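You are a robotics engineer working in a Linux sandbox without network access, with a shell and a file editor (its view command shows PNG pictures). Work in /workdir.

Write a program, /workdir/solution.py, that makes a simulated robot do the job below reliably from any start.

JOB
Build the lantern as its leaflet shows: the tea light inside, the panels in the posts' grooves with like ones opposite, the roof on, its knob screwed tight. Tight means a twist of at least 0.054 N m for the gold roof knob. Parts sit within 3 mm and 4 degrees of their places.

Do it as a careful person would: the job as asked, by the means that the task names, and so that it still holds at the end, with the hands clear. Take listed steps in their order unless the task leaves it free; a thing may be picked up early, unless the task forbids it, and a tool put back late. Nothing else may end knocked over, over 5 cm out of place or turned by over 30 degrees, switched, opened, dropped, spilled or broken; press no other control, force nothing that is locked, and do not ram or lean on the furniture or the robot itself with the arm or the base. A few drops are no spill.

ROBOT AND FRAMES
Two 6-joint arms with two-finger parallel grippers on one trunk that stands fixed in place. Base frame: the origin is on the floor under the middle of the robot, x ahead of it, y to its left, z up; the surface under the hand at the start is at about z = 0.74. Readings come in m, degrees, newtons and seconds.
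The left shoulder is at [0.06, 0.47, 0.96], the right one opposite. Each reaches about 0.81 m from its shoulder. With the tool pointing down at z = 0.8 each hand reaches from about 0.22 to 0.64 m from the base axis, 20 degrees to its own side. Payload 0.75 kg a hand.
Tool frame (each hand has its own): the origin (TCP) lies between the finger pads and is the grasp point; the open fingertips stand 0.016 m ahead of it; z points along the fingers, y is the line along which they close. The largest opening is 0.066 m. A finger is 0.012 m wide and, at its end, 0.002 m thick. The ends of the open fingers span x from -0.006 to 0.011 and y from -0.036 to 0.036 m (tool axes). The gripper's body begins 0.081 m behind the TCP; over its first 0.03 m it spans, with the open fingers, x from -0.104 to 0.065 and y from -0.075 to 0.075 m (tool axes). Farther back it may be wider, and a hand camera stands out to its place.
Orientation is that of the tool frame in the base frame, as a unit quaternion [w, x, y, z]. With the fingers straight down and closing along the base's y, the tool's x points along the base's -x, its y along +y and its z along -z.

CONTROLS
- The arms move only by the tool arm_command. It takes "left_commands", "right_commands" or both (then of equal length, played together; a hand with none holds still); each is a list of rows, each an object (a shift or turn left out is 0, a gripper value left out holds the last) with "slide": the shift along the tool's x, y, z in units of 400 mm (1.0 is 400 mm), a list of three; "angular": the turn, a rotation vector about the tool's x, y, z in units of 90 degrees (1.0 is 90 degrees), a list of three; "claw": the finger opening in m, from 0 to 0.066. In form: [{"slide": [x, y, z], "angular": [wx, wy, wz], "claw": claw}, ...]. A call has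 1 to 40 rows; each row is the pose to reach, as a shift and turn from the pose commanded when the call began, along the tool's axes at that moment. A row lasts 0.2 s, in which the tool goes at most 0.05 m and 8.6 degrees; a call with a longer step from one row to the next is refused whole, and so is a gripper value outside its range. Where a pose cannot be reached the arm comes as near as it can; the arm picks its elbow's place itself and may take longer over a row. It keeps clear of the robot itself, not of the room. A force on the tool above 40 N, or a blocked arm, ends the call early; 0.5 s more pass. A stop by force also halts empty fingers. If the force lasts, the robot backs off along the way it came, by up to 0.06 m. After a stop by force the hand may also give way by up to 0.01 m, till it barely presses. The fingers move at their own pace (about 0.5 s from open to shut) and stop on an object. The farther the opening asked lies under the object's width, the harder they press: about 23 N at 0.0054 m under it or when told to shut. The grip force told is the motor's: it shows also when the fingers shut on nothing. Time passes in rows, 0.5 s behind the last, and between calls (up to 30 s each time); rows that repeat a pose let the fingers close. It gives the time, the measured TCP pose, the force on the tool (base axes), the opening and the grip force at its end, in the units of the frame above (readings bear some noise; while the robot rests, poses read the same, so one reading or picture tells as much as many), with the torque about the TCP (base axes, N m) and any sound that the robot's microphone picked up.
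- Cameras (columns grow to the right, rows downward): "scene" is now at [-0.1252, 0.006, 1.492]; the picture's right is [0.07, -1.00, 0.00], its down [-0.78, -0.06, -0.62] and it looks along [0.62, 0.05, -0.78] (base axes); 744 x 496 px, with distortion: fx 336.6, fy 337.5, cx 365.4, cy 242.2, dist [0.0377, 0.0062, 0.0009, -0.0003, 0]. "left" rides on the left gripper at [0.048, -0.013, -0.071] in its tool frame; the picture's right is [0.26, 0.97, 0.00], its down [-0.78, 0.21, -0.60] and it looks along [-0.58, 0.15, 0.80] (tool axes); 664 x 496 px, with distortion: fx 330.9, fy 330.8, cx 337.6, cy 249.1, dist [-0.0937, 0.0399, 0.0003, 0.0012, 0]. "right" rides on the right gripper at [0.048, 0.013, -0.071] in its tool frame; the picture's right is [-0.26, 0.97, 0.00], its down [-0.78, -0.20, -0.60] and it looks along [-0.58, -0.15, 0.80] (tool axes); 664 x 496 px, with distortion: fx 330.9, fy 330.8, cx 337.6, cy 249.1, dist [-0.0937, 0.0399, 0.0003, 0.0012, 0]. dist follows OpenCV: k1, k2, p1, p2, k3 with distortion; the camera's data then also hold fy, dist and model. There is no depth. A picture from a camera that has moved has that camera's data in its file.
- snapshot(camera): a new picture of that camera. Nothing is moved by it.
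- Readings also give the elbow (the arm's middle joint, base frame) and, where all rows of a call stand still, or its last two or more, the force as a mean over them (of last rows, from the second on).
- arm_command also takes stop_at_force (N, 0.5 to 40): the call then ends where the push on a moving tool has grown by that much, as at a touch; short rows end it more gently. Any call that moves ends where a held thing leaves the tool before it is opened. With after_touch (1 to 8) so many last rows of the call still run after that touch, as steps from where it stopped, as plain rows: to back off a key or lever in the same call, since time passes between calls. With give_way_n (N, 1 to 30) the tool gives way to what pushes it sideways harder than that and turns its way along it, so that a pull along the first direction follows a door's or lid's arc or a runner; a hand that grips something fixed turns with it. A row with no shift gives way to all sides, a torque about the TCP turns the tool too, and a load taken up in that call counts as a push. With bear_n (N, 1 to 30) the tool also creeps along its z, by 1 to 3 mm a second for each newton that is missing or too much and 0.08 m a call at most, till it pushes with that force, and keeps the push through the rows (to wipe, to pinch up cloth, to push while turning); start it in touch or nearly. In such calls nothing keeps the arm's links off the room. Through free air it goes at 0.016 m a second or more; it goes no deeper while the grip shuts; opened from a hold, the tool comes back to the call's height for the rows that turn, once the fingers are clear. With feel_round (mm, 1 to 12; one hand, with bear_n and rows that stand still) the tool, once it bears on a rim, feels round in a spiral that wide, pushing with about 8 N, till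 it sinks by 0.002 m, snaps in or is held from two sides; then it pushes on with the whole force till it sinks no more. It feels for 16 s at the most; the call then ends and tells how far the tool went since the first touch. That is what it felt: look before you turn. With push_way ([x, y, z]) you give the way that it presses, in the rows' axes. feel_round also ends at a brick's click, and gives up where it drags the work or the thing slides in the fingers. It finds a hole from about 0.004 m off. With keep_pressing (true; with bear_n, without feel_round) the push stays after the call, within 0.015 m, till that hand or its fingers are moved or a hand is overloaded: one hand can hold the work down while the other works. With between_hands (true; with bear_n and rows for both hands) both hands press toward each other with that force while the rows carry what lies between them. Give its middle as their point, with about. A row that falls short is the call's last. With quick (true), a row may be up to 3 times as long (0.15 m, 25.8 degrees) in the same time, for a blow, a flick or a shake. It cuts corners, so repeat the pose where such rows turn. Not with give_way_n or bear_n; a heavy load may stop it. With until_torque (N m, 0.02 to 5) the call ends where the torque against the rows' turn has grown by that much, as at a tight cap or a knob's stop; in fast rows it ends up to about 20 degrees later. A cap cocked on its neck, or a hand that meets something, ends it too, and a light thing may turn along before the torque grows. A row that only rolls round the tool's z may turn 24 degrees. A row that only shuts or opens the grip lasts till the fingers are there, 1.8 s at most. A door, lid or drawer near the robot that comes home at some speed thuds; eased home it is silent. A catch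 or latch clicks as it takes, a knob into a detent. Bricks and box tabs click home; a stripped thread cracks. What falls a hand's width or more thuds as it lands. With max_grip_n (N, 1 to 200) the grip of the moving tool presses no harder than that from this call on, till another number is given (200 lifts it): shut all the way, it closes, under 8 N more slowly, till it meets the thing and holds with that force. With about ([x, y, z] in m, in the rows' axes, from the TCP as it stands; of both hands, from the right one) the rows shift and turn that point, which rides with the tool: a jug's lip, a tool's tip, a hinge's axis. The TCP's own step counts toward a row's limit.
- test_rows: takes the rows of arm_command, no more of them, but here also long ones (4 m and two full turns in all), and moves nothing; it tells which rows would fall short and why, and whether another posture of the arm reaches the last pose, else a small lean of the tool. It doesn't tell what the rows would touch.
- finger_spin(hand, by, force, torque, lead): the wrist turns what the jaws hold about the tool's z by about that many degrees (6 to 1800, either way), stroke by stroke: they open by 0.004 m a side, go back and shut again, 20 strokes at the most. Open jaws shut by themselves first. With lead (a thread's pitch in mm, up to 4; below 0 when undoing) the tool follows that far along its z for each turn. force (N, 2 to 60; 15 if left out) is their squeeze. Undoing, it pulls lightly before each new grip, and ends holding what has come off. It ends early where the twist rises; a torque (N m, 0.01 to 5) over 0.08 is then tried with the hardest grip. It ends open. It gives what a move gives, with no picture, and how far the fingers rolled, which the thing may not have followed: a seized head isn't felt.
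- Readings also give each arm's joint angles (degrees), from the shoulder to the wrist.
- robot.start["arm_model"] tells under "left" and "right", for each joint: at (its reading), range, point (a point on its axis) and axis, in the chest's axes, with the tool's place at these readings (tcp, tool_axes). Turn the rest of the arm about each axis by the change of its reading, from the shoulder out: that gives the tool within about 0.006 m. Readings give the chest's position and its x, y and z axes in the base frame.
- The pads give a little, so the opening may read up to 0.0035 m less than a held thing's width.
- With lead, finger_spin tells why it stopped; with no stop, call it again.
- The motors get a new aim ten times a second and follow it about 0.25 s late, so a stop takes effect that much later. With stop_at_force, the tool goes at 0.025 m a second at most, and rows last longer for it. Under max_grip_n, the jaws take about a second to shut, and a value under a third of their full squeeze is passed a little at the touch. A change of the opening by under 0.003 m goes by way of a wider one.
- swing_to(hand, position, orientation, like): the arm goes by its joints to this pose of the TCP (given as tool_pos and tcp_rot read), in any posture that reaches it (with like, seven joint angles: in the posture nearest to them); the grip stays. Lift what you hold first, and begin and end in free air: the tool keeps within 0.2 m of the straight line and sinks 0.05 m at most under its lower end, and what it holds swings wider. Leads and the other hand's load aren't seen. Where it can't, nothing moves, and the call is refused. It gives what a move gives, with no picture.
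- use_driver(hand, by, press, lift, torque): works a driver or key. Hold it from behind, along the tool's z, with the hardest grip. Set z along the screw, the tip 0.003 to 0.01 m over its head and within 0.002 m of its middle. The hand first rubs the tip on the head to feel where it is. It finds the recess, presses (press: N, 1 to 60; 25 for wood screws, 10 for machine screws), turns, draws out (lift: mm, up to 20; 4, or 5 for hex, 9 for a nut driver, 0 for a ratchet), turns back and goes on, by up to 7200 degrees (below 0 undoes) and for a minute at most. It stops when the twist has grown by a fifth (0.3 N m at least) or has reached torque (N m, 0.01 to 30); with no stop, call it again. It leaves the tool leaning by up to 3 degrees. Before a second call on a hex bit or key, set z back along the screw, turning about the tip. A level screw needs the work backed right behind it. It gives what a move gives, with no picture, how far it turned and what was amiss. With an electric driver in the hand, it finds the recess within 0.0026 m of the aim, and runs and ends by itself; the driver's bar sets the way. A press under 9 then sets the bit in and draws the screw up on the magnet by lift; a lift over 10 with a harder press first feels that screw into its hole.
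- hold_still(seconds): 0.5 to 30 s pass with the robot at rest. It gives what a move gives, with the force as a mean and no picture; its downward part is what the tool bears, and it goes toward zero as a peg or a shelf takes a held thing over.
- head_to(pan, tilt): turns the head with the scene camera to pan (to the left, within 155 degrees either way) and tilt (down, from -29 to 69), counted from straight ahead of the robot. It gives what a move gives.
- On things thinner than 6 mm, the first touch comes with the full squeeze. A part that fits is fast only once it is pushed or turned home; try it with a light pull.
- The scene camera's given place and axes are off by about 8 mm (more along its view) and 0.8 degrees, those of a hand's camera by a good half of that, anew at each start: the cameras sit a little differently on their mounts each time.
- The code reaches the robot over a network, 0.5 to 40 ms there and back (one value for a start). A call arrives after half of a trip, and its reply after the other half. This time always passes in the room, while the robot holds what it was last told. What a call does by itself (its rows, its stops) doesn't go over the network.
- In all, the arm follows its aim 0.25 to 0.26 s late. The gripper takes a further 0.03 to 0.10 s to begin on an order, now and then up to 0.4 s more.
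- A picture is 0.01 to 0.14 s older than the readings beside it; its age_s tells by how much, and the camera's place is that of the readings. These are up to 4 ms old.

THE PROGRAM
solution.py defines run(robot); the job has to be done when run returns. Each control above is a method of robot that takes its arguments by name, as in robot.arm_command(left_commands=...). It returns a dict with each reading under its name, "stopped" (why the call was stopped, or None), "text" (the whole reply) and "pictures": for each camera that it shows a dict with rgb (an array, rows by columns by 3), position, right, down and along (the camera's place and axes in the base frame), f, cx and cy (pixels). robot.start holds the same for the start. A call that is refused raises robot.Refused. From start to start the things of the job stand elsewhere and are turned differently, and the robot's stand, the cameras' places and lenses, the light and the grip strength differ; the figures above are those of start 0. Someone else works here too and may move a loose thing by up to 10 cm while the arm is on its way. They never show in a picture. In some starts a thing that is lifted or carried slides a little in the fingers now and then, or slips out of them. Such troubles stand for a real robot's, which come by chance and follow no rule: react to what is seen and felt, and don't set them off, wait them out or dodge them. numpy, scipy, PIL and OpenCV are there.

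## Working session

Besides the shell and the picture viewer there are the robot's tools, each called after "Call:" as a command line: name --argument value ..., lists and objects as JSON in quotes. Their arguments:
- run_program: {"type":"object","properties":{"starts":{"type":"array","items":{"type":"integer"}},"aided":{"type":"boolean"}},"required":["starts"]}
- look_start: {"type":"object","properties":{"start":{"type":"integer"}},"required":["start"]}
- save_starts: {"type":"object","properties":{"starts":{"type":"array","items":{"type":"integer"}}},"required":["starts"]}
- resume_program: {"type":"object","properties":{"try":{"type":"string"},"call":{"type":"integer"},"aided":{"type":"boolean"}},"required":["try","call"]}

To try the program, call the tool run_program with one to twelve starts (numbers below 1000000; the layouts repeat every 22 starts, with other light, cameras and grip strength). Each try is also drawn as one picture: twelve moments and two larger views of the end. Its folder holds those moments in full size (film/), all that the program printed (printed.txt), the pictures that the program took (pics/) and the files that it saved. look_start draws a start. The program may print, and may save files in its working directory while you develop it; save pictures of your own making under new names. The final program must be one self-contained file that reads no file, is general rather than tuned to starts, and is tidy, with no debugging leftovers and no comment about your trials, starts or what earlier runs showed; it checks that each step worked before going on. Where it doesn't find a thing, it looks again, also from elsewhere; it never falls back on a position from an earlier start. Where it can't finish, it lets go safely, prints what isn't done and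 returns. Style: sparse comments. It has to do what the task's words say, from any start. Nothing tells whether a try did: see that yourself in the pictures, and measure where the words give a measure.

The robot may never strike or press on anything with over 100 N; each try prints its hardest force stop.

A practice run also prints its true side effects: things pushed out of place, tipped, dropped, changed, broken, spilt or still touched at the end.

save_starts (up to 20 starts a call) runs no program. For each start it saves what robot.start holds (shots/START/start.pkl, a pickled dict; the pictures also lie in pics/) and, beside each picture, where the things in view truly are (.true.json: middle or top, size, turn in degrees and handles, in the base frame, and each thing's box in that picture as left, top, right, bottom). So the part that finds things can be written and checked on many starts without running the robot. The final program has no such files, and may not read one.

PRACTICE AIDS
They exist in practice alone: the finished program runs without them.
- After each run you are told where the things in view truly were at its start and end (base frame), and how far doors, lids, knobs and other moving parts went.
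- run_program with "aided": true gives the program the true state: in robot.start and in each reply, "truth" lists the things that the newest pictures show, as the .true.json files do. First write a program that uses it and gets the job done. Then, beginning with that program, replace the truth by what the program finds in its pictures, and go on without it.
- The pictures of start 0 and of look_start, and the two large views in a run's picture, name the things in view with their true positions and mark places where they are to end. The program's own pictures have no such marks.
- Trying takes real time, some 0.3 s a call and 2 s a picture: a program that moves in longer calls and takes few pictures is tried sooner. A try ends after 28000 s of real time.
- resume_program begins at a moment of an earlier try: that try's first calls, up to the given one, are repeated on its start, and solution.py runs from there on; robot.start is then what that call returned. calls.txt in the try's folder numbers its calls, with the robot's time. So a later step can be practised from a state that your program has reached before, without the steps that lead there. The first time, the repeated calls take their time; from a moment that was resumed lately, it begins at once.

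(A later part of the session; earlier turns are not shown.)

View /workdir/dev/grid0.png

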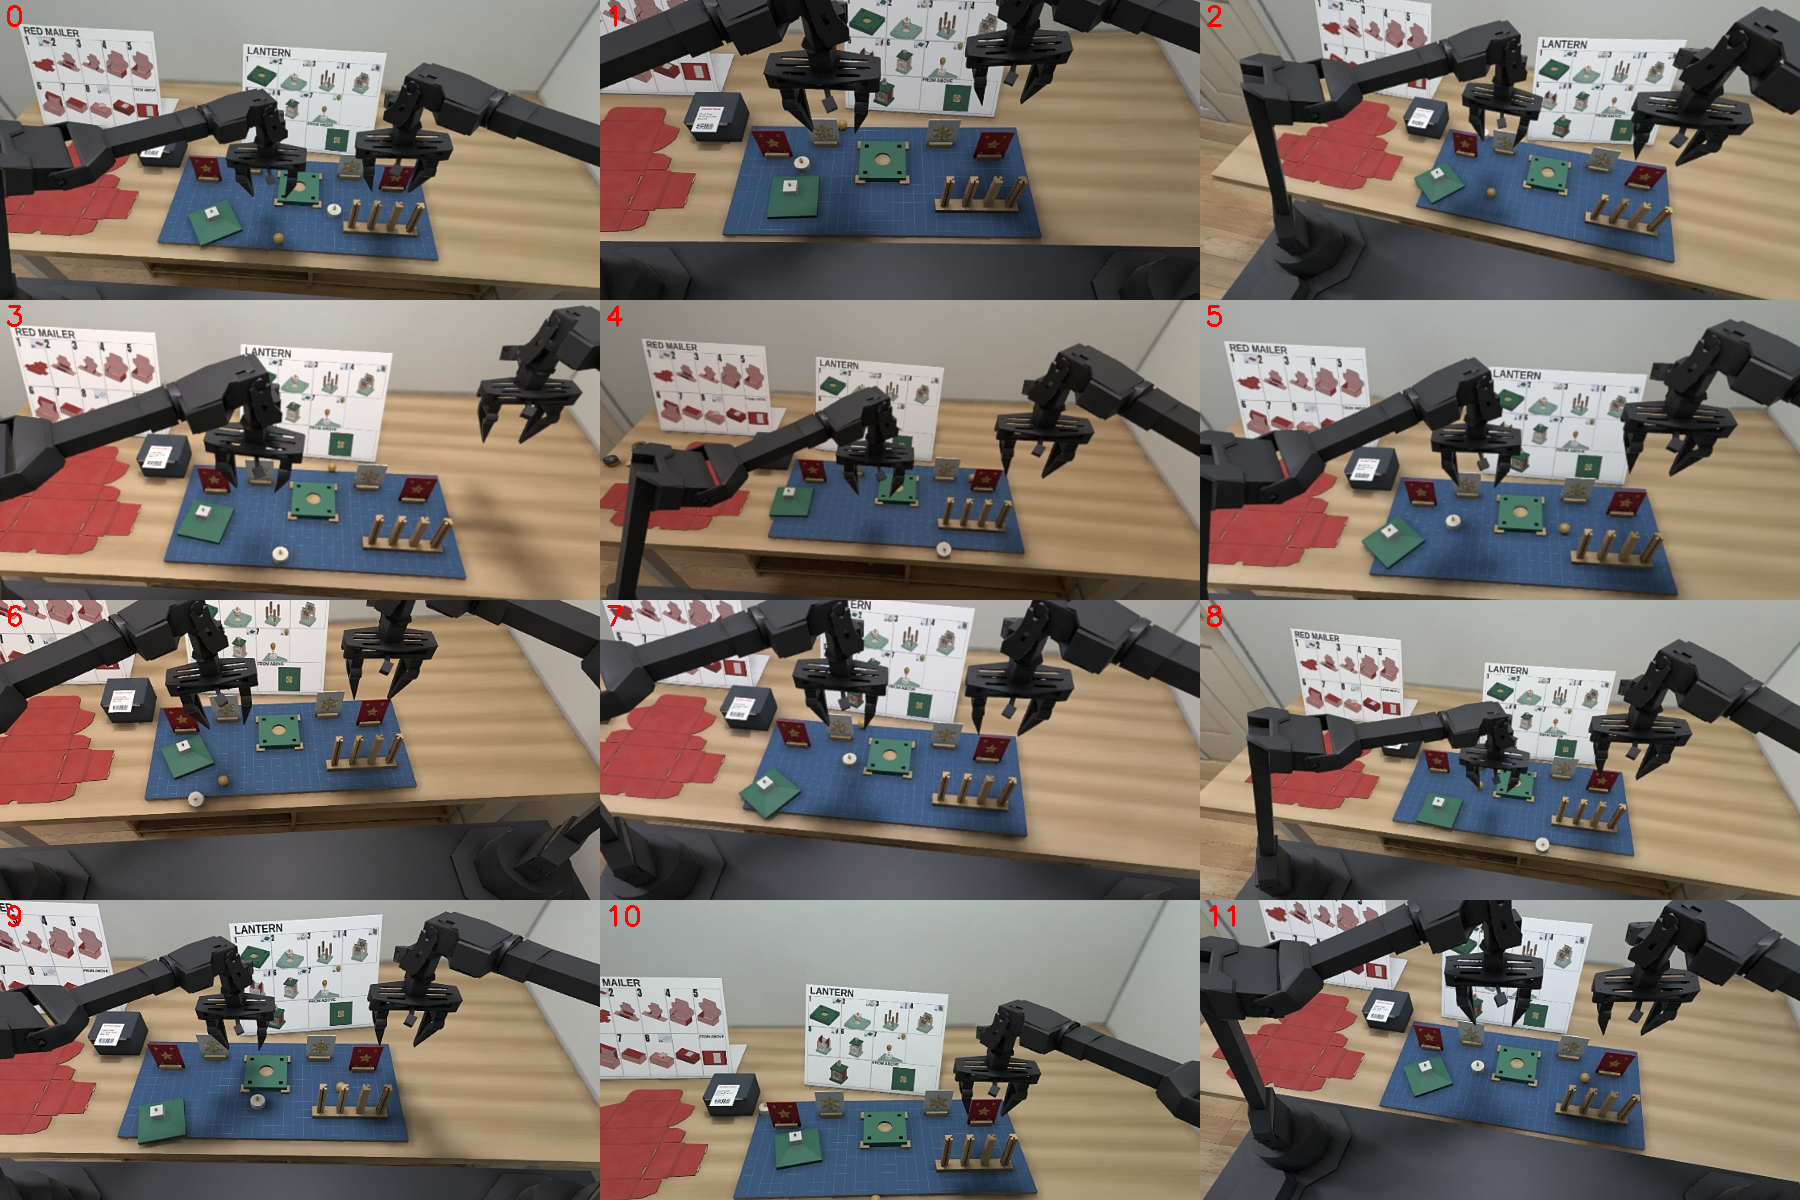

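View /workdir/dev/grid1.png

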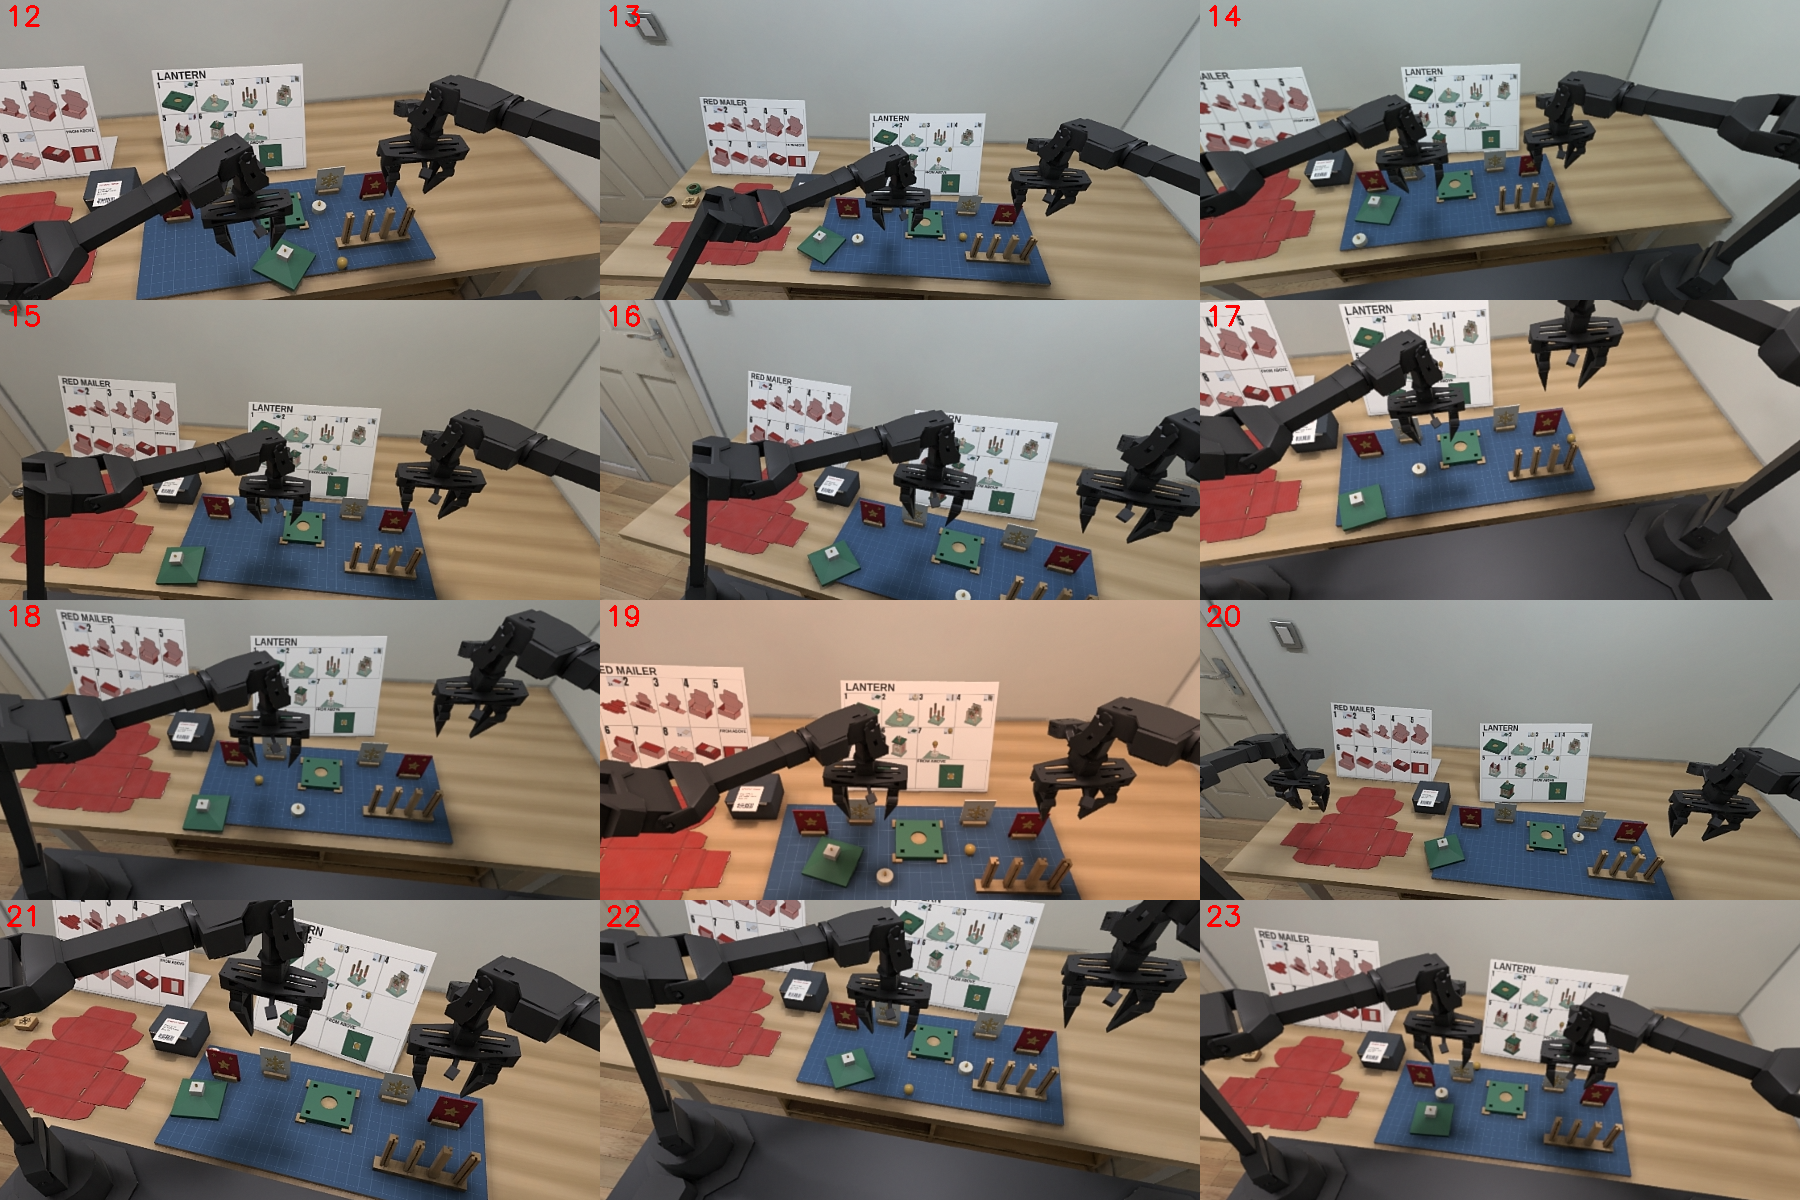

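```bash
cd /workdir; python3 -c "
import json,pickle,glob
for s in range(10,24):
    th={}
    for c in ['scene','left','right']:
        for t in json.load(open(f'shots/{s}/pics/000_{c}.true.json'))['things']:
            if 'centre' not in t: print(s,t); continue
            th[(t['name'],tuple(t['centre']))]=t
    out=f'{s:2d}'
    for n in ['lantern base','battery tea light','gold roof knob','lantern roof']:
        for k,t in th.items():
            if k[0]==n: out+=f\" | {n.split()[-1]} {t['centre']} {t.get('yaw')} t{t.get('tilt')}\"
    b=[t for k,t in th.items() if k[0]=='lantern base'][0]
    print(out)
    for k,t in th.items():
        if k[0] not in ['lantern base','battery tea light','gold roof knob','lantern roof','blue project board'] and 'panel' not in k[0] and 'post' not in k[0]: print('      ',t['name'],t['centre'],t.get('size'),t.get('yaw'))
    print('      ',[(round(t['centre'][0]-b['centre'][0],3),round(t['centre'][1]-b['centre'][1],3),t['yaw'],k[0][0]) for k,t in sorted(th.items()) if 'panel' in k[0] or 'post' in k[0]])
for s in range(24):
    d=pickle.load(open(f'shots/{s}/start.pkl','rb'))
    p=d['pictures']
    print(s,d['left_tool_pos'],d['right_tool_pos'],p['scene']['position'],p['scene']['f'],p['left']['f'],p['left']['rgb'].shape,p['scene']['rgb'].shape,p['left']['dist'][:2],p['left']['model'])
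"
```

```text
Traceback (most recent call last):
  File "<string>", line 13, in <module>
    b=[t for k,t in th.items() if k[0]=='lantern base'][0]
      ~~~~~~~~~~~~~~~~~~~~~~~~~~~~~~~~~~~~~~~~~~~~~~~~~^^^
IndexError: list index out of range
```

Call:
look_start --start 10

```text
time_s: 0.0
left_tool_pos: [0.3457, 0.6915, 0.9594]
left_tcp_rot: [-0.015, 0.0, 1.0, -0.011]
left_ft_force: [-0.3, 0.2, -0.2]
left_ft_torque: [-0.01, 0.0, -0.02]
left_gripper_width: 0.066
left_grip_force: 0.1
left_joint angles: [-37.8, 4.8, 0.0, 103.7, -0.1, 73.7, -37.8]
left_elbow: [0.126, 0.5208, 1.2561]
right_tool_pos: [0.4184, -0.2247, 0.9993]
right_tcp_rot: [-0.004, -0.001, 1.0, -0.004]
right_ft_force: [0.0, 0.5, -0.2]
right_ft_torque: [0.01, 0.0, 0.01]
right_gripper_width: 0.066
right_grip_force: 0.1
right_joint angles: [34.4, 15.7, 0.0, 80.7, 0.0, 84.3, 34.3]
right_elbow: [0.1729, -0.3922, 1.2303]
chest position: [0.0002, 0.0, 0.9601]
chest axes: [[1.0, 0.0, 0.0], [0.0, 1.0, 0.0], [0.0, 0.0, 1.0]]
head pan, tilt: [-2.1, 44.3]
pictures: runs/003_start10/pics/000_scene.png, runs/003_start10/pics/000_right.png, runs/003_start10/pics/000_left.png
```

```bash
cd /workdir; ls shots/10/pics shots/11/pics; head -c 600 shots/10/pics/000_scene.true.json; echo; python3 -c "
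import json,pickle,glob
for s in range(10,24):
    th={}
    for c in ['scene','left','right']:
        for t in json.load(open(f'shots/{s}/pics/000_{c}.true.json'))['things']:
            if 'centre' not in t: print(s,t); continue
            th[(t['name'],tuple(t['centre']))]=t
    out=f'{s:2d}'
    for n in ['lantern base','battery tea light','gold roof knob','lantern roof']:
        for k,t in th.items():
            if k[0]==n: out+=f\" | {n.split()[-1]} {t['centre']} {t.get('yaw')} t{t.get('tilt')}\"
    print(out)
    try: b=[t for k,t in th.items() if k[0]=='lantern base'][0]
    except: print([k for k in th]); continue
    for k,t in th.items():
        if k[0] not in ['lantern base','battery tea light','gold roof knob','lantern roof','blue project board'] and 'panel' not in k[0] and 'post' not in k[0]: print('      ',t['name'],t['centre'],t.get('size'),t.get('yaw'))
    print('      ',[(round(t['centre'][0]-b['centre'][0],3),round(t['centre'][1]-b['centre'][1],3),t['yaw'],k[0][0]) for k,t in sorted(th.items()) if 'panel' in k[0] or 'post' in k[0]])
for s in range(24):
    d=pickle.load(open(f'shots/{s}/start.pkl','rb'))
    p=d['pictures']
    print(s,d['left_tool_pos'],d['right_tool_pos'],p['scene']['position'],p['scene']['f'],p['left']['f'],p['left']['rgb'].shape,p['scene']['rgb'].shape,p['left']['dist'][:2],p['left']['model'])
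"
```

```text
shots/10/pics:
000_left.json
000_left.png
000_left.true.json
000_right.json
000_right.png
000_right.true.json
000_scene.json
000_scene.png
000_scene.true.json

shots/11/pics:
000_left.json
000_left.png
000_left.true.json
000_right.json
000_right.png
000_right.true.json
000_scene.json
000_scene.png
000_scene.true.json
{"time_s": 0.0, "things": [{"name": "battery tea light", "centre": [0.674, 0.309, 0.771], "size": [0.038, 0.038, 0.038], "yaw": -52.0, "tilt": 0, "foot_top_z": [0.752, 0.79], "box": [239, 232, 249, 245]}, {"name": "grooved corner post", "centre": [0.46, -0.175, 0.809], "size": [0.016, 0.016, 0.113], "yaw": 0.0, "tilt": 0, "foot_top_z": [0.753, 0.866], "box": [420, 265, 433, 297]}, {"name": "grooved corner post", "centre": [0.46, -0.225, 0.809], "size": [0.016, 0.016, 0.113], "yaw": 0.0, "tilt": 0, "foot_top_z": [0.753, 0.866], "box": [440, 264, 455, 296]}, {"name": "grooved corner post", "cent
10 | light [0.674, 0.309, 0.771] -52.0 t0 | knob [0.364, -0.003, 0.755] -175.0 t0 | roof [0.529, 0.199, 0.781] -168.0 t0
[('battery tea light', (0.674, 0.309, 0.771)), ('grooved corner post', (0.46, -0.175, 0.809)), ('grooved corner post', (0.46, -0.225, 0.809)), ('grooved corner post', (0.46, -0.275, 0.809)), ('grooved corner post', (0.46, -0.325, 0.809)), ('white snowflake panel', (0.649, 0.12, 0.8)), ('red star panel', (0.609, -0.3, 0.8)), ('white snowflake panel', (0.649, -0.18, 0.8)), ('red star panel', (0.609, 0.24, 0.8)), ('lantern roof', (0.529, 0.199, 0.781)), ('gold roof knob', (0.364, -0.003, 0.755)), ('red mailer front wall', (0.424, 0.66, 0.741)), ('red mailer left front ear', (0.425, 0.775, 0.741)), ('red mailer right front ear', (0.425, 0.545, 0.741)), ('red mailer', (0.51, 0.66, 0.741)), ('red mailer left outer wall', (0.51, 0.783, 0.741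))]
11 | base [0.44, 0.02, 0.761] -90.0 t0 | light [0.407, 0.133, 0.771] -171.0 t0 | knob [0.423, -0.179, 0.767] 21.0 t0 | roof [0.354, 0.272, 0.781] 34.0 t0
       [(-0.13, -0.295, -90.0, 'g'), (-0.13, -0.245, 90.0, 'g'), (-0.13, -0.195, 0.0, 'g'), (-0.13, -0.145, 0.0, 'g'), (0.019, -0.27, -90.0, 'r'), (0.019, 0.27, -90.0, 'r'), (0.059, -0.15, -90.0, 'w'), (0.059, 0.15, -90.0, 'w')]
12 | base [0.54, -0.13, 0.761] -90.0 t0 | light [0.537, -0.238, 0.771] -143.0 t0 | knob [0.347, -0.25, 0.767] 151.0 t0 | roof [0.377, -0.115, 0.781] 141.0 t0
       [(-0.13, -0.295, -90.0, 'g'), (-0.13, -0.245, 90.0, 'g'), (-0.13, -0.195, 0.0, 'g'), (-0.13, -0.145, 0.0, 'g'), (0.019, -0.27, -90.0, 'r'), (0.019, 0.27, -90.0, 'r'), (0.059, -0.15, -90.0, 'w'), (0.059, 0.15, -90.0, 'w')]
13 | base [0.54, -0.08, 0.761] -90.0 t0 | light [0.452, 0.144, 0.771] 34.0 t0 | knob [0.482, -0.203, 0.767] 159.0 t0 | roof [0.432, 0.262, 0.781] -28.0 t0
       [(-0.13, -0.295, -90.0, 'g'), (-0.13, -0.245, 90.0, 'g'), (-0.13, -0.195, 0.0, 'g'), (-0.13, -0.145, 0.0, 'g'), (0.019, -0.27, -90.0, 'r'), (0.019, 0.27, -90.0, 'r'), (0.059, -0.15, -90.0, 'w'), (0.059, 0.15, -90.0, 'w')]
14 | base [0.54, 0.02, 0.761] -90.0 t0 | light [0.355, 0.319, 0.771] -77.0 t0 | knob [0.338, -0.268, 0.767] -111.0 t0 | roof [0.474, 0.278, 0.781] -105.0 t0
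       [(-0.13, -0.295, -90.0, 'g'), (-0.13, -0.245, 90.0, 'g'), (-0.13, -0.195, 0.0, 'g'), (-0.13, -0.145, 0.0, 'g'), (0.019, -0.27, -90.0, 'r'), (0.019, 0.27, -90.0, 'r'), (0.059, -0.15, -90.0, 'w'), (0.059, 0.15, -90.0, 'w')]
15 | base [0.49, 0.02, 0.761] -90.0 t0 | light [0.568, 0.275, 0.771] -128.0 t0 | knob [0.418, -0.242, 0.767] -53.0 t0 | roof [0.321, 0.354, 0.78] -176.0 t7
       lantern leaflet [0.737, 0.017, 0.873] [0.42, 0.193, 0.265] -90.0
       [(-0.13, -0.295, -90.0, 'g'), (-0.13, -0.245, 90.0, 'g'), (-0.13, -0.195, 0.0, 'g'), (-0.13, -0.145, 0.0, 'g'), (0.019, -0.27, -90.0, 'r'), (0.019, 0.27, -90.0, 'r'), (0.059, -0.15, -90.0, 'w'), (0.059, 0.15, -90.0, 'w')]
16 | base [0.49, 0.02, 0.761] -90.0 t0 | light [0.335, -0.015, 0.771] -89.0 t0 | roof [0.337, 0.347, 0.781] 48.0 t0
       [(-0.13, -0.295, -90.0, 'g'), (-0.13, -0.245, 90.0, 'g'), (-0.13, -0.195, 0.0, 'g'), (-0.13, -0.145, 0.0, 'g'), (0.019, -0.27, -90.0, 'r'), (0.019, 0.27, -90.0, 'r'), (0.059, -0.15, -90.0, 'w'), (0.059, 0.15, -90.0, 'w')]
17 | base [0.49, -0.03, 0.761] -90.0 t0 | light [0.425, 0.099, 0.771] -102.0 t0 | knob [0.465, -0.37, 0.767] 176.0 t0 | roof [0.33, 0.261, 0.781] -79.0 t0
       lantern leaflet [0.778, 0.042, 0.873] [0.42, 0.193, 0.265] -93.0
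       [(-0.13, -0.295, -90.0, 'g'), (-0.13, -0.245, 90.0, 'g'), (-0.13, -0.195, 0.0, 'g'), (-0.13, -0.145, 0.0, 'g'), (0.019, -0.27, -90.0, 'r'), (0.019, 0.27, -90.0, 'r'), (0.059, -0.15, -90.0, 'w'), (0.059, 0.15, -90.0, 'w')]
18 | base [0.54, -0.03, 0.761] -90.0 t0 | light [0.392, 0.03, 0.771] 93.0 t0 | knob [0.489, 0.156, 0.767] -71.0 t0 | roof [0.362, 0.289, 0.78] -90.0 t6
       [(-0.13, -0.295, -90.0, 'g'), (-0.13, -0.245, 90.0, 'g'), (-0.13, -0.195, 0.0, 'g'), (-0.13, -0.145, 0.0, 'g'), (0.019, -0.27, -90.0, 'r'), (0.019, 0.27, -90.0, 'r'), (0.059, -0.15, -90.0, 'w'), (0.059, 0.15, -90.0, 'w')]
19 | base [0.44, -0.08, 0.761] -90.0 t0 | light [0.328, 0.004, 0.771] -46.0 t0 | knob [0.407, -0.205, 0.767] 93.0 t0 | roof [0.375, 0.13, 0.781] 162.0 t0
       address label [0.526, 0.36, 0.815] [0.06, 0.085, 0.0] -90.0
       lantern leaflet [0.726, -0.081, 0.873] [0.42, 0.193, 0.265] -90.0
       label feeder [0.566, 0.36, 0.777] [0.12, 0.118, 0.075] -90.0
       [(-0.13, -0.295, -90.0, 'g'), (-0.13, -0.245, 90.0, 'g'), (-0.13, -0.195, 0.0, 'g'), (-0.13, -0.145, 0.0, 'g'), (0.019, -0.27, -90.0, 'r'), (0.019, 0.27, -90.0, 'r'), (0.059, -0.15, -90.0, 'w'), (0.059, 0.15, -90.0, 'w')]
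20 | light [0.545, -0.238, 0.771] 97.0 t0 | knob [0.511, -0.419, 0.767] -143.0 t0 | roof [0.436, 0.212, 0.781] 115.0 t0
[('battery tea light', (0.545, -0.238, 0.771)), ('grooved corner post', (0.41, -0.275, 0.809)), ('grooved corner post', (0.41, -0.325, 0.809)), ('grooved corner post', (0.41, -0.375, 0.809)), ('grooved corner post', (0.41, -0.425, 0.809)), ('white snowflake panel', (0.599, 0.02, 0.8)), ('red star panel', (0.559, -0.4, 0.8)), ('white snowflake panel', (0.599, -0.28, 0.8)), ('red star panel', (0.559, 0.14, 0.8)), ('lantern roof', (0.436, 0.212, 0.781)), ('gold roof knob', (0.511, -0.419, 0.767)), ('red mailer front wall', (0.374, 0.56, 0.741)), ('red mailer', (0.46, 0.56, 0.741)), ('red mailer left front ear', (0.375, 0.675, 0.741)), ('red mailer left outer wall', (0.46, 0.683, 0.741)), ('red mailer right front ear', (0.375, 0.445, 0.741))]
21 | base [0.44, 0.07, 0.761] -90.0 t0 | light [0.52, 0.399, 0.771] -64.0 t0 | knob [0.509, -0.231, 0.767] -104.0 t0 | roof [0.376, 0.377, 0.781] 100.0 t0
       [(-0.13, -0.295, -90.0, 'g'), (-0.13, -0.245, 90.0, 'g'), (-0.13, -0.195, 0.0, 'g'), (-0.13, -0.145, 0.0, 'g'), (0.019, -0.27, -90.0, 'r'), (0.019, 0.27, -90.0, 'r'), (0.059, -0.15, -90.0, 'w'), (0.059, 0.15, -90.0, 'w')]
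22 | base [0.54, 0.02, 0.761] -90.0 t0 | light [0.46, -0.081, 0.771] 3.0 t0 | knob [0.356, 0.063, 0.767] -175.0 t0 | roof [0.403, 0.241, 0.781] -149.0 t0
       [(-0.13, -0.295, -90.0, 'g'), (-0.13, -0.245, 90.0, 'g'), (-0.13, -0.195, 0.0, 'g'), (-0.13, -0.145, 0.0, 'g'), (0.019, -0.27, -90.0, 'r'), (0.019, 0.27, -90.0, 'r'), (0.059, -0.15, -90.0, 'w'), (0.059, 0.15, -90.0, 'w')]
23 | base [0.44, 0.02, 0.761] -90.0 t0 | light [0.426, 0.222, 0.771] 3.0 t0 | knob [0.558, 0.13, 0.767] -53.0 t0 | roof [0.334, 0.23, 0.781] -87.0 t0
       lantern leaflet [0.723, -0.087, 0.873] [0.42, 0.193, 0.265] -95.0
       address label [0.526, 0.46, 0.815] [0.06, 0.085, 0.0] -90.0
       [(-0.13, -0.295, -90.0, 'g'), (-0.13, -0.245, 90.0, 'g'), (-0.13, -0.195, 0.0, 'g'), (-0.13, -0.145, 0.0, 'g'), (0.019, -0.27, -90.0, 'r'), (0.019, 0.27, -90.0, 'r'), (0.059, -0.15, -90.0, 'w'), (0.059, 0.15, -90.0, 'w')]
0 [0.3455, 0.0773, 0.9658] [0.3189, -0.1537, 1.03] [-0.1252  0.006   1.492 ] 336.6 330.9 (496, 664, 3) (496, 744, 3) [-0.0937  0.0399] radial
1 [0.2751, 0.093, 1.0655] [0.3679, -0.1979, 1.0356] [-1.3440e-01  1.1000e-03  1.4813e+00] 351.2 330.9 (496, 664, 3) (496, 744, 3) [-0.0937  0.0399] radial
2 [0.3396, 0.1013, 1.0277] [0.2959, -0.1948, 1.0936] [-0.1348  0.0176  1.4829] 296.9 330.9 (496, 664, 3) (496, 744, 3) [-0.0937  0.0399] radial
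3 [0.2787, 0.082, 1.0501] [0.4425, -0.3815, 1.0433] [-0.1251  0.0043  1.4917] 349.3 330.9 (496, 664, 3) (496, 744, 3) [-0.0937  0.0399] radial
4 [0.3487, 0.0579, 1.007] [0.3526, -0.225, 1.0832] [-0.1186  0.0052  1.49  ] 325.5 330.9 (496, 664, 3) (496, 744, 3) [-0.0937  0.0399] radial
5 [0.3474, 0.0671, 1.0245] [0.3465, -0.2354, 1.081] [-0.1237  0.0058  1.4938] 343.7 330.9 (496, 664, 3) (496, 744, 3) [-0.0937  0.0399] radial
6 [0.3433, 0.0855, 1.0178] [0.3647, -0.2053, 1.0494] [-0.136  -0.0039  1.4798] 324.6 330.9 (496, 664, 3) (496, 744, 3) [-0.0937  0.0399] radial
7 [0.3271, 0.1358, 1.0417] [0.3224, -0.1464, 1.0602] [-0.1331  0.0071  1.4828] 331.9 330.9 (496, 664, 3) (496, 744, 3) [-0.0937  0.0399] radial
8 [0.3444, 0.0804, 0.9658] [0.3081, -0.1751, 1.0863] [-0.128   0.0137  1.4894] 290.8 330.9 (496, 664, 3) (496, 744, 3) [-0.0937  0.0399] radial
9 [0.4029, 0.1104, 0.9651] [0.3632, -0.207, 1.0179] [-0.1302  0.0029  1.4856] 340.3 330.9 (496, 664, 3) (496, 744, 3) [-0.0937  0.0399] radial
10 [0.3457, 0.6915, 0.9594] [0.4184, -0.2247, 0.9993] [-0.1177 -0.0032  1.5027] 374.5 330.9 (496, 664, 3) (496, 744, 3) [-0.0937  0.0399] radial
11 [0.2793, 0.0793, 1.0876] [0.3103, -0.1699, 1.0693] [-0.1372  0.0133  1.4796] 303.1 330.9 (496, 664, 3) (496, 744, 3) [-0.0937  0.0399] radial
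12 [0.2865, -0.0379, 0.9638] [0.3372, -0.3489, 1.0156] [-0.1224 -0.0148  1.4971] 369.7 330.9 (496, 664, 3) (496, 744, 3) [-0.0937  0.0399] radial
13 [0.3538, 0.0129, 0.9639] [0.3671, -0.3065, 1.0237] [-0.1202  0.0068  1.4988] 282.6 330.9 (496, 664, 3) (496, 744, 3) [-0.0937  0.0399] radial
14 [0.3426, 0.0897, 0.988] [0.3462, -0.2348, 1.0067] [-0.1284 -0.0113  1.4886] 276.6 330.9 (496, 664, 3) (496, 744, 3) [-0.0937  0.0399] radial
15 [0.3445, 0.0795, 0.9655] [0.3464, -0.2339, 1.0236] [-0.1211  0.0094  1.498 ] 308.9 330.9 (496, 664, 3) (496, 744, 3) [-0.0937  0.0399] radial
16 [0.3409, 0.096, 1.0275] [0.3577, -0.217, 1.0713] [-0.1227  0.0276  1.5016] 321.3 330.9 (496, 664, 3) (496, 744, 3) [-0.0937  0.0399] radial
17 [0.3534, 0.0282, 0.9644] [0.3416, -0.2415, 1.0835] [-0.1361 -0.0103  1.4802] 305.5 330.9 (496, 664, 3) (496, 744, 3) [-0.0937  0.0399] radial
18 [0.3413, 0.0952, 1.0129] [0.4248, -0.2925, 1.0496] [-0.1297  0.0066  1.4865] 312.8 330.9 (496, 664, 3) (496, 744, 3) [-0.0937  0.0399] radial
19 [0.3521, 0.0355, 0.965] [0.3179, -0.3129, 1.0113] [-1.2150e-01  9.0000e-04  1.4965e+00] 361.8 330.9 (496, 664, 3) (496, 744, 3) [-0.0937  0.0399] radial
20 [0.4076, 0.5689, 0.9517] [0.377, -0.4157, 1.0127] [-0.1185  0.0115  1.5024] 279.4 330.9 (496, 664, 3) (496, 744, 3) [-0.0937  0.0399] radial
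21 [0.3119, 0.1684, 1.0755] [0.3327, -0.1197, 1.007] [-0.1287  0.0214  1.4906] 383.4 330.9 (496, 664, 3) (496, 744, 3) [-0.0937  0.0399] radial
22 [0.3356, 0.1128, 1.0011] [0.3454, -0.2359, 1.072] [-0.1344  0.0138  1.4825] 320.7 330.9 (496, 664, 3) (496, 744, 3) [-0.0937  0.0399] radial
23 [0.319, 0.1545, 1.0336] [0.3295, -0.1278, 0.9924] [-0.13    0.0102  1.4865] 295.3 330.9 (496, 664, 3) (496, 744, 3) [-0.0937  0.0399] radial
```

View /workdir/runs/003_start10/pics/000_scene.png

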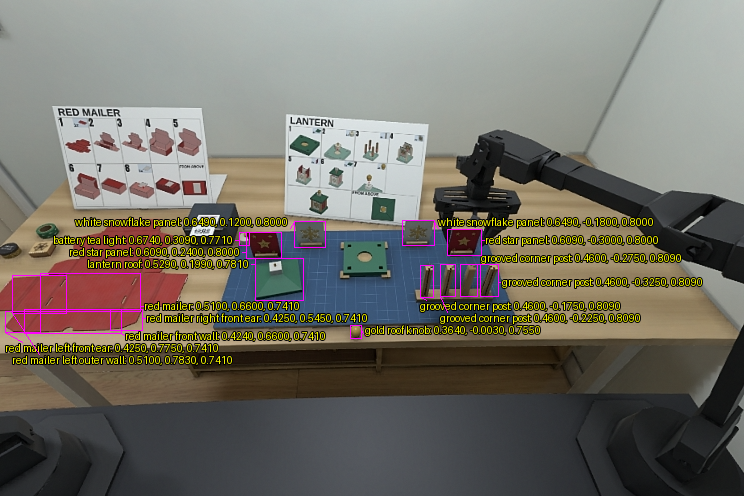

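```bash
cd /workdir; cat > dev/exlib.py <<'EOF'
import time, pickle, math
import numpy as np, cv2
from scipy.spatial.transform import Rotation as Rot

def quat_R(q): return Rot.from_quat([q[1],q[2],q[3],q[0]]).as_matrix()
def rv(v): return Rot.from_rotvec(v).as_matrix()
def lg(R): return Rot.from_matrix(R).as_rotvec()
DOWN=np.diag([-1.,1.,-1.])
def Rz(d): return rv([0,0,math.radians(d)])
def Ry(d): return rv([0,math.radians(d),0])
def Rx(d): return rv([math.radians(d),0,0])
LOG=[]
class Ex:
    def __init__(s,robot):
        s.r=robot; s.last=robot.start; s.n=0
        s.cmd={h:(np.array(robot.start[h+'_tool_pos']),quat_R(robot.start[h+'_tcp_rot'])) for h in ('left','right')}
    def pose(s,h): return np.array(s.last[h+'_tool_pos']),quat_R(s.last[h+'_tcp_rot'])
    def rec(s,tag,rep,pics=False):
        s.last={**s.last,**rep}
        d={k:v for k,v in rep.items() if k not in('pictures','arm_model')}
        d['tag']=tag; d['cmd']=dict(s.cmd)
        if pics: d['pictures']={k:dict(v) for k,v in rep['pictures'].items()}
        LOG.append(d)
    def go(s,h,p,R,claw=None,step=0.04,hold=0,**kw):
        p=np.array(p,float)
        p0,R0=s.cmd[h]
        d=R0.T@(p-p0); w=lg(R0.T@R)
        n=max(1,int(math.ceil(max(np.linalg.norm(d)/step,np.degrees(np.linalg.norm(w))/8.0))))
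        rows=[{'slide':list(d*k/n/0.4),'angular':list(w*k/n/(math.pi/2))} for k in range(1,n+1)]
        rows+= [dict(rows[-1]) for _ in range(hold)]
        if claw is not None:
            for r in rows: r['claw']=claw
        t=time.time()
        rep=s.r.arm_command(**{h+'_commands':rows},**kw)
        s.cmd[h]=(p,R)
        s.rec('go',rep)
        pm,Rm=s.pose(h)
        print(h,'go',np.round(p,4),'err mm',np.round((pm-p)*1000,1),'deg',np.round(np.degrees(lg(Rm@R.T)),2),'F',rep[h+'_ft_force'],'w',rep[h+'_gripper_width'],rep['stopped'],'t',rep['time_s'],'real %.1f'%(time.time()-t),list(rep['pictures']))
        return rep
    def snap(s,c,tag):
        t=time.time()
        rep=s.r.snapshot(camera=c); s.rec(tag,rep,True)
        print('snap',tag,'real %.1f'%(time.time()-t),rep.get('time_s'))
        return rep
    def save(s): pickle.dump(LOG,open('log.pkl','wb'))
EOF
cat > dev/e1.py <<'EOF'
def run(robot):
    import os
    print(os.getcwd(), os.listdir('.'))
    e=Ex(robot)
    r=e.go('left',[0.35,0.3,1.0],DOWN)
    print(r['text'])
    r=e.snap('scene','scene'); print(r['text'])
    e.go('right',[0.62,-0.08,0.97],Ry(-35)@DOWN); e.snap('right','leaf')
    e.go('right',[0.66,0.03,0.97],Ry(-35)@DOWN); e.snap('right','leaf')
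    e.go('right',[0.66,-0.12,0.97],Ry(-35)@DOWN); e.snap('right','leaf')
    e.go('right',[0.66,-0.12,0.91],Ry(-35)@DOWN); e.snap('right','leaf')
    e.go('right',[0.66,0.03,0.91],Ry(-35)@DOWN); e.snap('right','leaf')
    e.go('right',[0.50,0.02,0.92],DOWN); e.snap('right','base')
    e.go('right',[0.50,0.02,0.82],DOWN); e.snap('right','base')
    e.go('right',[0.50,0.02,0.92],DOWN)
    e.go('right',[0.41,-0.125,0.90],DOWN); e.snap('right','post')
    e.go('right',[0.41,-0.225,0.90],DOWN); e.snap('right','post')
    e.go('right',[0.56,-0.25,0.88],DOWN); e.snap('right','panel')
    e.go('left',[0.40,0.24,0.86],DOWN); e.snap('left','roof')
    e.go('left',[0.356,0.063,0.86],DOWN)
    e.go('left',[0.356,0.063,0.80],DOWN); e.snap('left','knob')
    e.save()
EOF
cat dev/exlib.py dev/e1.py > solution.py
```

```text
(no output)
```

Call:
run_program --starts '[0]' --aided true

```text
start 0: the program ran to its end; ended at 20 s after 28 calls; force stops 0; side effects: none; picture: runs/004_start0/film.png
truly, at the start (base frame, m): battery tea light middle [0.46, -0.081, 0.771], turned 3.0 degrees; grooved corner post middle [0.41, -0.125, 0.809], turned 0.0 degrees; grooved corner post middle [0.41, -0.175, 0.809], turned 0.0 degrees; grooved corner post middle [0.41, -0.225, 0.809], turned 90.0 degrees; grooved corner post middle [0.41, -0.275, 0.809], turned -90.0 degrees; white snowflake panel middle [0.599, 0.17, 0.8], turned -90.0 degrees; red star panel middle [0.559, -0.25, 0.8], turned -90.0 degrees; white snowflake panel middle [0.599, -0.13, 0.8], turned -90.0 degrees; red star panel middle [0.559, 0.29, 0.8], turned -90.0 degrees; lantern roof middle [0.403, 0.241, 0.781], turned -149.0 degrees; gold roof knob middle [0.356, 0.063, 0.767],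 turned -175.0 degrees; blue project board middle [0.5, 0.02, 0.754], turned -90.0 degrees; lantern base middle [0.54, 0.02, 0.761], turned -90.0 degrees
truly, at the end (base frame, m): battery tea light middle [0.46, -0.081, 0.771], turned 3.0 degrees; grooved corner post middle [0.41, -0.125, 0.809], turned 0.0 degrees; grooved corner post middle [0.41, -0.175, 0.809], turned 0.0 degrees; grooved corner post middle [0.41, -0.225, 0.809], turned 90.0 degrees; grooved corner post middle [0.41, -0.275, 0.809], turned -90.0 degrees; white snowflake panel middle [0.599, 0.17, 0.8], turned -90.0 degrees; red star panel middle [0.559, -0.25, 0.8], turned -90.0 degrees; white snowflake panel middle [0.599, -0.13, 0.8], turned -90.0 degrees; red star panel middle [0.559, 0.29, 0.8], turned -90.0 degrees; lantern roof middle [0.403, 0.241, 0.781], turned -149.0 degrees; gold roof knob middle [0.356, 0.063, 0.767], turned -175.0 degrees; blue project board middle [0.5, 0.02, 0.754], turned -90.0 degrees; lantern base middle [0.54, 0.02, 0.761], turned -90.0 degrees; lantern leaflet middle [0.813, 0.004, 0.873], turned -94.0 degrees
truly, parts that move: red mailer right inner wall turns from 90 (shut) to 0 (open) degrees: 0 at the start, 0 to 0 on the way, 0 at the end; red mailer right wall top turns from 90 (shut) to 0 (open) degrees: 0 at the start, 0 to 0 on the way, 0 at the end; red mailer right front ear turns from 90 (shut) to 0 (open) degrees: -0 at the start, -0 to -0 on the way, -0 at the end; red mailer right outer wall turns from 90 (shut) to 0 (open) degrees: -0 at the start, -0 to -0 on the way, -0 at the end
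.01]
right_gripper_width: 0.0659
right_grip_force: 0.1
right_joint angles: [50.7, 10.2, 0.0, 82.7, 0.0, 87.7, 50.5]
right_elbow: [0.1322, -0.3838, 1.247]
left joints allow a turn about the tool's z of: [200.0, -140.0]
chest position: [-0.0, 0.0, 0.96]
chest axes: [[1.0, 0.0, 0.0], [0.0, 1.0, 0.0], [0.0, 0.0, 1.0]]
head pan, tilt: [4.2, 51.5]
snap scene real 2.1 None
taken
right go [ 0.62 -0.08  0.97] err mm [-26.5  -4.6  -0.7] deg [-0.21  4.04  0.29] F [-4.2, -6.1, -0.1] w 0.0659 None t 4.1 real 1.8 []
snap leaf real 1.4 None
right go [0.66 0.03 0.97] err mm [ -65.6 -114.2    3.7] deg [0.18 3.53 0.18] F [-3.3, -3.2, 0.3] w 0.0659 None t 4.8 real 0.7 []
snap leaf real 1.3 None
right go [ 0.66 -0.12  0.97] err mm [ -65.7 -113.8  -12. ] deg [-0.47  4.84 -0.03] F [9.8, 6.2, -0.5] w 0.0659 None t 6.4 real 1.2 []
snap leaf real 1.3 None
right go [ 0.66 -0.12  0.91] err mm [ -69.5 -115.4   12.9] deg [0.55 2.84 0.17] F [1.0, 1.2, 2.9] w 0.0659 None t 7.3 real 0.8 []
snap leaf real 1.7 None
right go [0.66 0.03 0.91] err mm [ -70.  -119.7    6.8] deg [0.04 3.31 0.25] F [-10.1, -9.0, -1.1] w 0.0659 None t 8.6 real 1.2 []
snap leaf real 1.4 None
right go [0.5  0.02 0.92] err mm [ -64.3 -118.5   -2.3] deg [-1.03  3.78 -0.11] F [9.9, 8.9, -0.5] w 0.0659 None t 10.2 real 1.1 []
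snap base real 1.5 None
right go [0.5  0.02 0.82] err mm [ -70.1 -116.6   22.2] deg [0.34 2.64 0.  ] F [2.4, 1.6, 3.0] w 0.0659 None t 11.3 real 0.9 []
snap base real 1.5 None
right go [0.5  0.02 0.92] err mm [ -71.1 -119.5   -6.8] deg [-1.49  4.7   0.23] F [-0.8, -0.2, -3.6] w 0.0659 None t 12.4 real 1.1 []
right go [ 0.41  -0.125  0.9  ] err mm [ -70.6 -117.1   13.3] deg [-0.46  3.9   0.23] F [5.5, 4.9, 0.6] w 0.0659 None t 14.0 real 1.7 []
snap post real 1.3 None
right go [ 0.41  -0.225  0.9  ] err mm [ -70.4 -115.7   14.6] deg [0.23 4.01 0.23] F [6.7, 2.8, 0.1] w 0.0659 None t 15.1 real 0.7 []
snap post real 1.4 None
right go [ 0.56 -0.25  0.88] err mm [ -76.3 -115.1   10.7] deg [0.69 3.21 0.11] F [-7.4, -1.3, -0.8] w 0.0659 None t 16.4 real 1.2 []
snap panel real 1.3 None
left go [0.4  0.24 0.86] err mm [-3.1  1.2  3.7] deg [-0.34  0.23 -0.11] F [-6.1, 4.7, -0.4] w 0.0661 None t 18.0 real 1.1 []
snap roof real 1.8 None
left go [0.356 0.063 0.86 ] err mm [1.  2.1 5.9] deg [-0.34  0.    0.  ] F [-4.8, 6.9, -1.1] w 0.0661 None t 19.5 real 1.1 []
left go [0.356 0.063 0.8  ] err mm [ 4.9 -3.4 11. ] deg [-0.8  -0.46  0.11] F [2.0, -2.1, 1.8] w 0.0661 None t 20.4 real 0.7 []
snap knob real 1.4 None
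```

```bash
cd /workdir; ls -R runs/004_start0 | head -60; head -40 runs/004_start0/printed.txt | cut -c1-250; cat runs/004_start0/calls.txt | cut -c1-200 | head
```

```text
runs/004_start0:
calls.txt
film
film.png
log.pkl
pics
printed.txt
solution.py

runs/004_start0/film:
00_0s.png
01_0s.png
02_2s.png
03_2s.png
04_7s.png
05_7s.png
06_12s.png
07_12s.png
08_18s.png
09_18s.png
10_20s.png
11_20s.png

runs/004_start0/pics:
000_left.json
000_left.png
000_right.json
000_right.png
000_scene.json
000_scene.png
002_scene.json
002_scene.png
004_right.json
004_right.png
006_right.json
006_right.png
008_right.json
008_right.png
011_right.json
011_right.png
013_right.json
013_right.png
015_right.json
015_right.png
017_right.json
017_right.png
021_right.json
021_right.png
023_right.json
023_right.png
025_right.json
025_right.png
028_left.json
028_left.png
031_left.json
031_left.png
/workdir/runs/004_start0 ['.link', 'solution.py', 'printed.txt', 'pics']
left go [0.35 0.3  1.  ] err mm [ 2.4 -2.9 -3.9] deg [0.   0.57 0.  ] F [6.7, -3.6, 0.8] w 0.0661 None t 1.8 real 1.7 []
time_s: 1.8
left_tool_pos: [0.3524, 0.2971, 0.9961]
left_tcp_rot: [-0.005, 0.0, 1.0, 0.0]
left_ft_force: [6.7, -3.6, 0.8]
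left_ft_torque: [-0.04, -0.13, 0.0]
left_gripper_width: 0.0661
left_grip_force: 0.0
left_joint angles: [30.4, -2.0, 0.0, 104.7, 0.4, 77.9, 30.3]
left_elbow: [0.1, 0.4419, 1.2613]
right_tool_pos: [0.3191, -0.1533, 1.0299]
right_tcp_rot: [-0.003, -0.001, 1.0, -0.003]
right_ft_force: [1.2, 2.0, 0.7]
right_ft_torque: [-0.07, 0.07, 0.01]
right_gripper_width: 0.0659
right_grip_force: 0.1
right_joint angles: [50.7, 10.2, 0.0, 82.7, 0.0, 87.7, 50.5]
right_elbow: [0.1322, -0.3838, 1.247]
left joints allow a turn about the tool's z of: [200.0, -140.0]
chest position: [-0.0, 0.0, 0.96]
chest axes: [[1.0, 0.0, 0.0], [0.0, 1.0, 0.0], [0.0, 0.0, 1.0]]
head pan, tilt: [4.2, 51.5]
snap scene real 2.1 None
taken
right go [ 0.62 -0.08  0.97] err mm [-26.5  -4.6  -0.7] deg [-0.21  4.04  0.29] F [-4.2, -6.1, -0.1] w 0.0659 None t 4.1 real 1.8 []
snap leaf real 1.4 None
right go [0.66 0.03 0.97] err mm [ -65.6 -114.2    3.7] deg [0.18 3.53 0.18] F [-3.3, -3.2, 0.3] w 0.0659 None t 4.8 real 0.7 []
snap leaf real 1.3 None
right go [ 0.66 -0.12  0.97] err mm [ -65.7 -113.8  -12. ] deg [-0.47  4.84 -0.03] F [9.8, 6.2, -0.5] w 0.0659 None t 6.4 real 1.2 []
snap leaf real 1.3 None
right go [ 0.66 -0.12  0.91] err mm [ -69.5 -115.4   12.9] deg [0.55 2.84 0.17] F [1.0, 1.2, 2.9] w 0.0659 None t 7.3 real 0.8 []
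snap leaf real 1.7 None
right go [0.66 0.03 0.91] err mm [ -70.  -119.7    6.8] deg [0.04 3.31 0.25] F [-10.1, -9.0, -1.1] w 0.0659 None t 8.6 real 1.2 []
snap leaf real 1.4 None
right go [0.5  0.02 0.92] err mm [ -64.3 -118.5   -2.3] deg [-1.03  3.78 -0.11] F [9.9, 8.9, -0.5] w 0.0659 None t 10.2 real 1.1 []
snap base real 1.5 None
right go [0.5  0.02 0.82] err mm [ -70.1 -116.6   22.2] deg [0.34 2.64 0.  ] F [2.4, 1.6, 3.0] w 0.0659 None t 11.3 real 0.9 []
snap base real 1.5 None
right go [0.5  0.02 0.92] err mm [ -71.1 -119.5   -6.8] deg [-1.49  4.7   0.23] F [-0.8, -0.2, -3.6] w 0.0659 None t 12.4 real 1.1 []
1 1.8 s arm_command
2 1.8 s snapshot
3 4.1 s arm_command
4 4.1 s snapshot
5 4.8 s arm_command
6 4.8 s snapshot
7 6.4 s arm_command
8 6.4 s snapshot
9 7.3 s arm_command
10 7.3 s snapshot
```

```bash
cd /workdir; cat > dev/mont.py <<'EOF'
import sys,cv2,numpy as np,os
# mont.py out cols scale files... (file may end with @x0,y0,x1,y1 ; prefix r: to rotate by 180)
out,cols,sc=sys.argv[1],int(sys.argv[2]),float(sys.argv[3])
ims=[]
for f in sys.argv[4:]:
    rot=f.startswith('r:'); f=f[2:] if rot else f
    f,_,box=f.partition('@')
    im=cv2.imread(f)
    if box:
        x0,y0,x1,y1=map(int,box.split(',')); im=im[y0:y1,x0:x1]
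    if rot: im=im[::-1,::-1]
    im=cv2.resize(im,None,fx=sc,fy=sc,interpolation=cv2.INTER_CUBIC if sc>1 else cv2.INTER_AREA)
    cv2.putText(im,os.path.basename(f)[:-4],(4,14),0,0.5,(0,255,255),1)
    ims.append(im)
H=max(i.shape[0] for i in ims);W=max(i.shape[1] for i in ims)
ims=[np.pad(i,((0,H-i.shape[0]),(0,W-i.shape[1]),(0,0))) for i in ims]
while len(ims)%cols: ims.append(np.zeros_like(ims[0]))
cv2.imwrite(out,np.vstack([np.hstack(ims[i:i+cols]) for i in range(0,len(ims),cols)]))
EOF
P=runs/004_start0/pics; python3 dev/mont.py /tmp/m.png 2 1.3 r:$P/004_right.png r:$P/006_right.png r:$P/028_left.png r:$P/031_left.png; python3 -c "
import pickle
L=pickle.load(open('runs/004_start0/log.pkl','rb'))
print(L[2]['text']); print(L[3].keys()); print(L[2].keys())"
```

```text
time_s: 4.1
left_tool_pos: [0.3511, 0.2991, 0.9959]
left_tcp_rot: [-0.007, -0.001, 1.0, 0.0]
left_ft_force: [6.2, -4.1, 0.9]
left_ft_torque: [0.02, -0.04, 0.03]
left_gripper_width: 0.0661
left_grip_force: 0.1
left_joint angles: [30.2, -2.3, 0.0, 105.1, 0.4, 77.9, 30.1]
left_elbow: [0.0997, 0.4462, 1.2626]
right_tool_pos: [0.5935, -0.0846, 0.9693]
right_tcp_rot: [0.267, -0.003, 0.964, -0.001]
right_ft_force: [-4.2, -6.1, -0.1]
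right_ft_torque: [0.11, -0.05, 0.04]
right_gripper_width: 0.0659
right_grip_force: 0.1
right_joint angles: [41.8, 59.3, 0.0, 15.4, -20.3, 81.7, 40.2]
right_elbow: [0.2729, -0.2777, 1.0617]
right hand out of reach, approached as far as the arm can: row 8 (row 8: the arm is stretched; short by 0.028 m and 3.0 degrees)
right joints allow a turn about the tool's z of: [130.0, -210.0]
chest position: [-0.0, 0.0, 0.96]
chest axes: [[1.0, 0.0, 0.0], [0.0, 1.0, 0.0], [0.0, 0.0, 1.0]]
head pan, tilt: [4.2, 51.5]
dict_keys(['stopped', 'text', 'taken', 'truth', 'tag', 'cmd', 'pictures'])
dict_keys(['stopped', 'text', 'time_s', 'left_tool_pos', 'left_tcp_rot', 'left_ft_force', 'left_ft_torque', 'left_gripper_width', 'left_grip_force', 'left_joint angles', 'left_elbow', 'right_tool_pos', 'right_tcp_rot', 'right_ft_force', 'right_ft_torque', 'right_gripper_width', 'right_grip_force', 'right_joint angles', 'right_elbow', 'right hand out of reach, approached as far as the arm can', "right joints allow a turn about the tool's z of", 'chest position', 'chest axes', 'head pan, tilt', 'truth', 'tag', 'cmd'])
```

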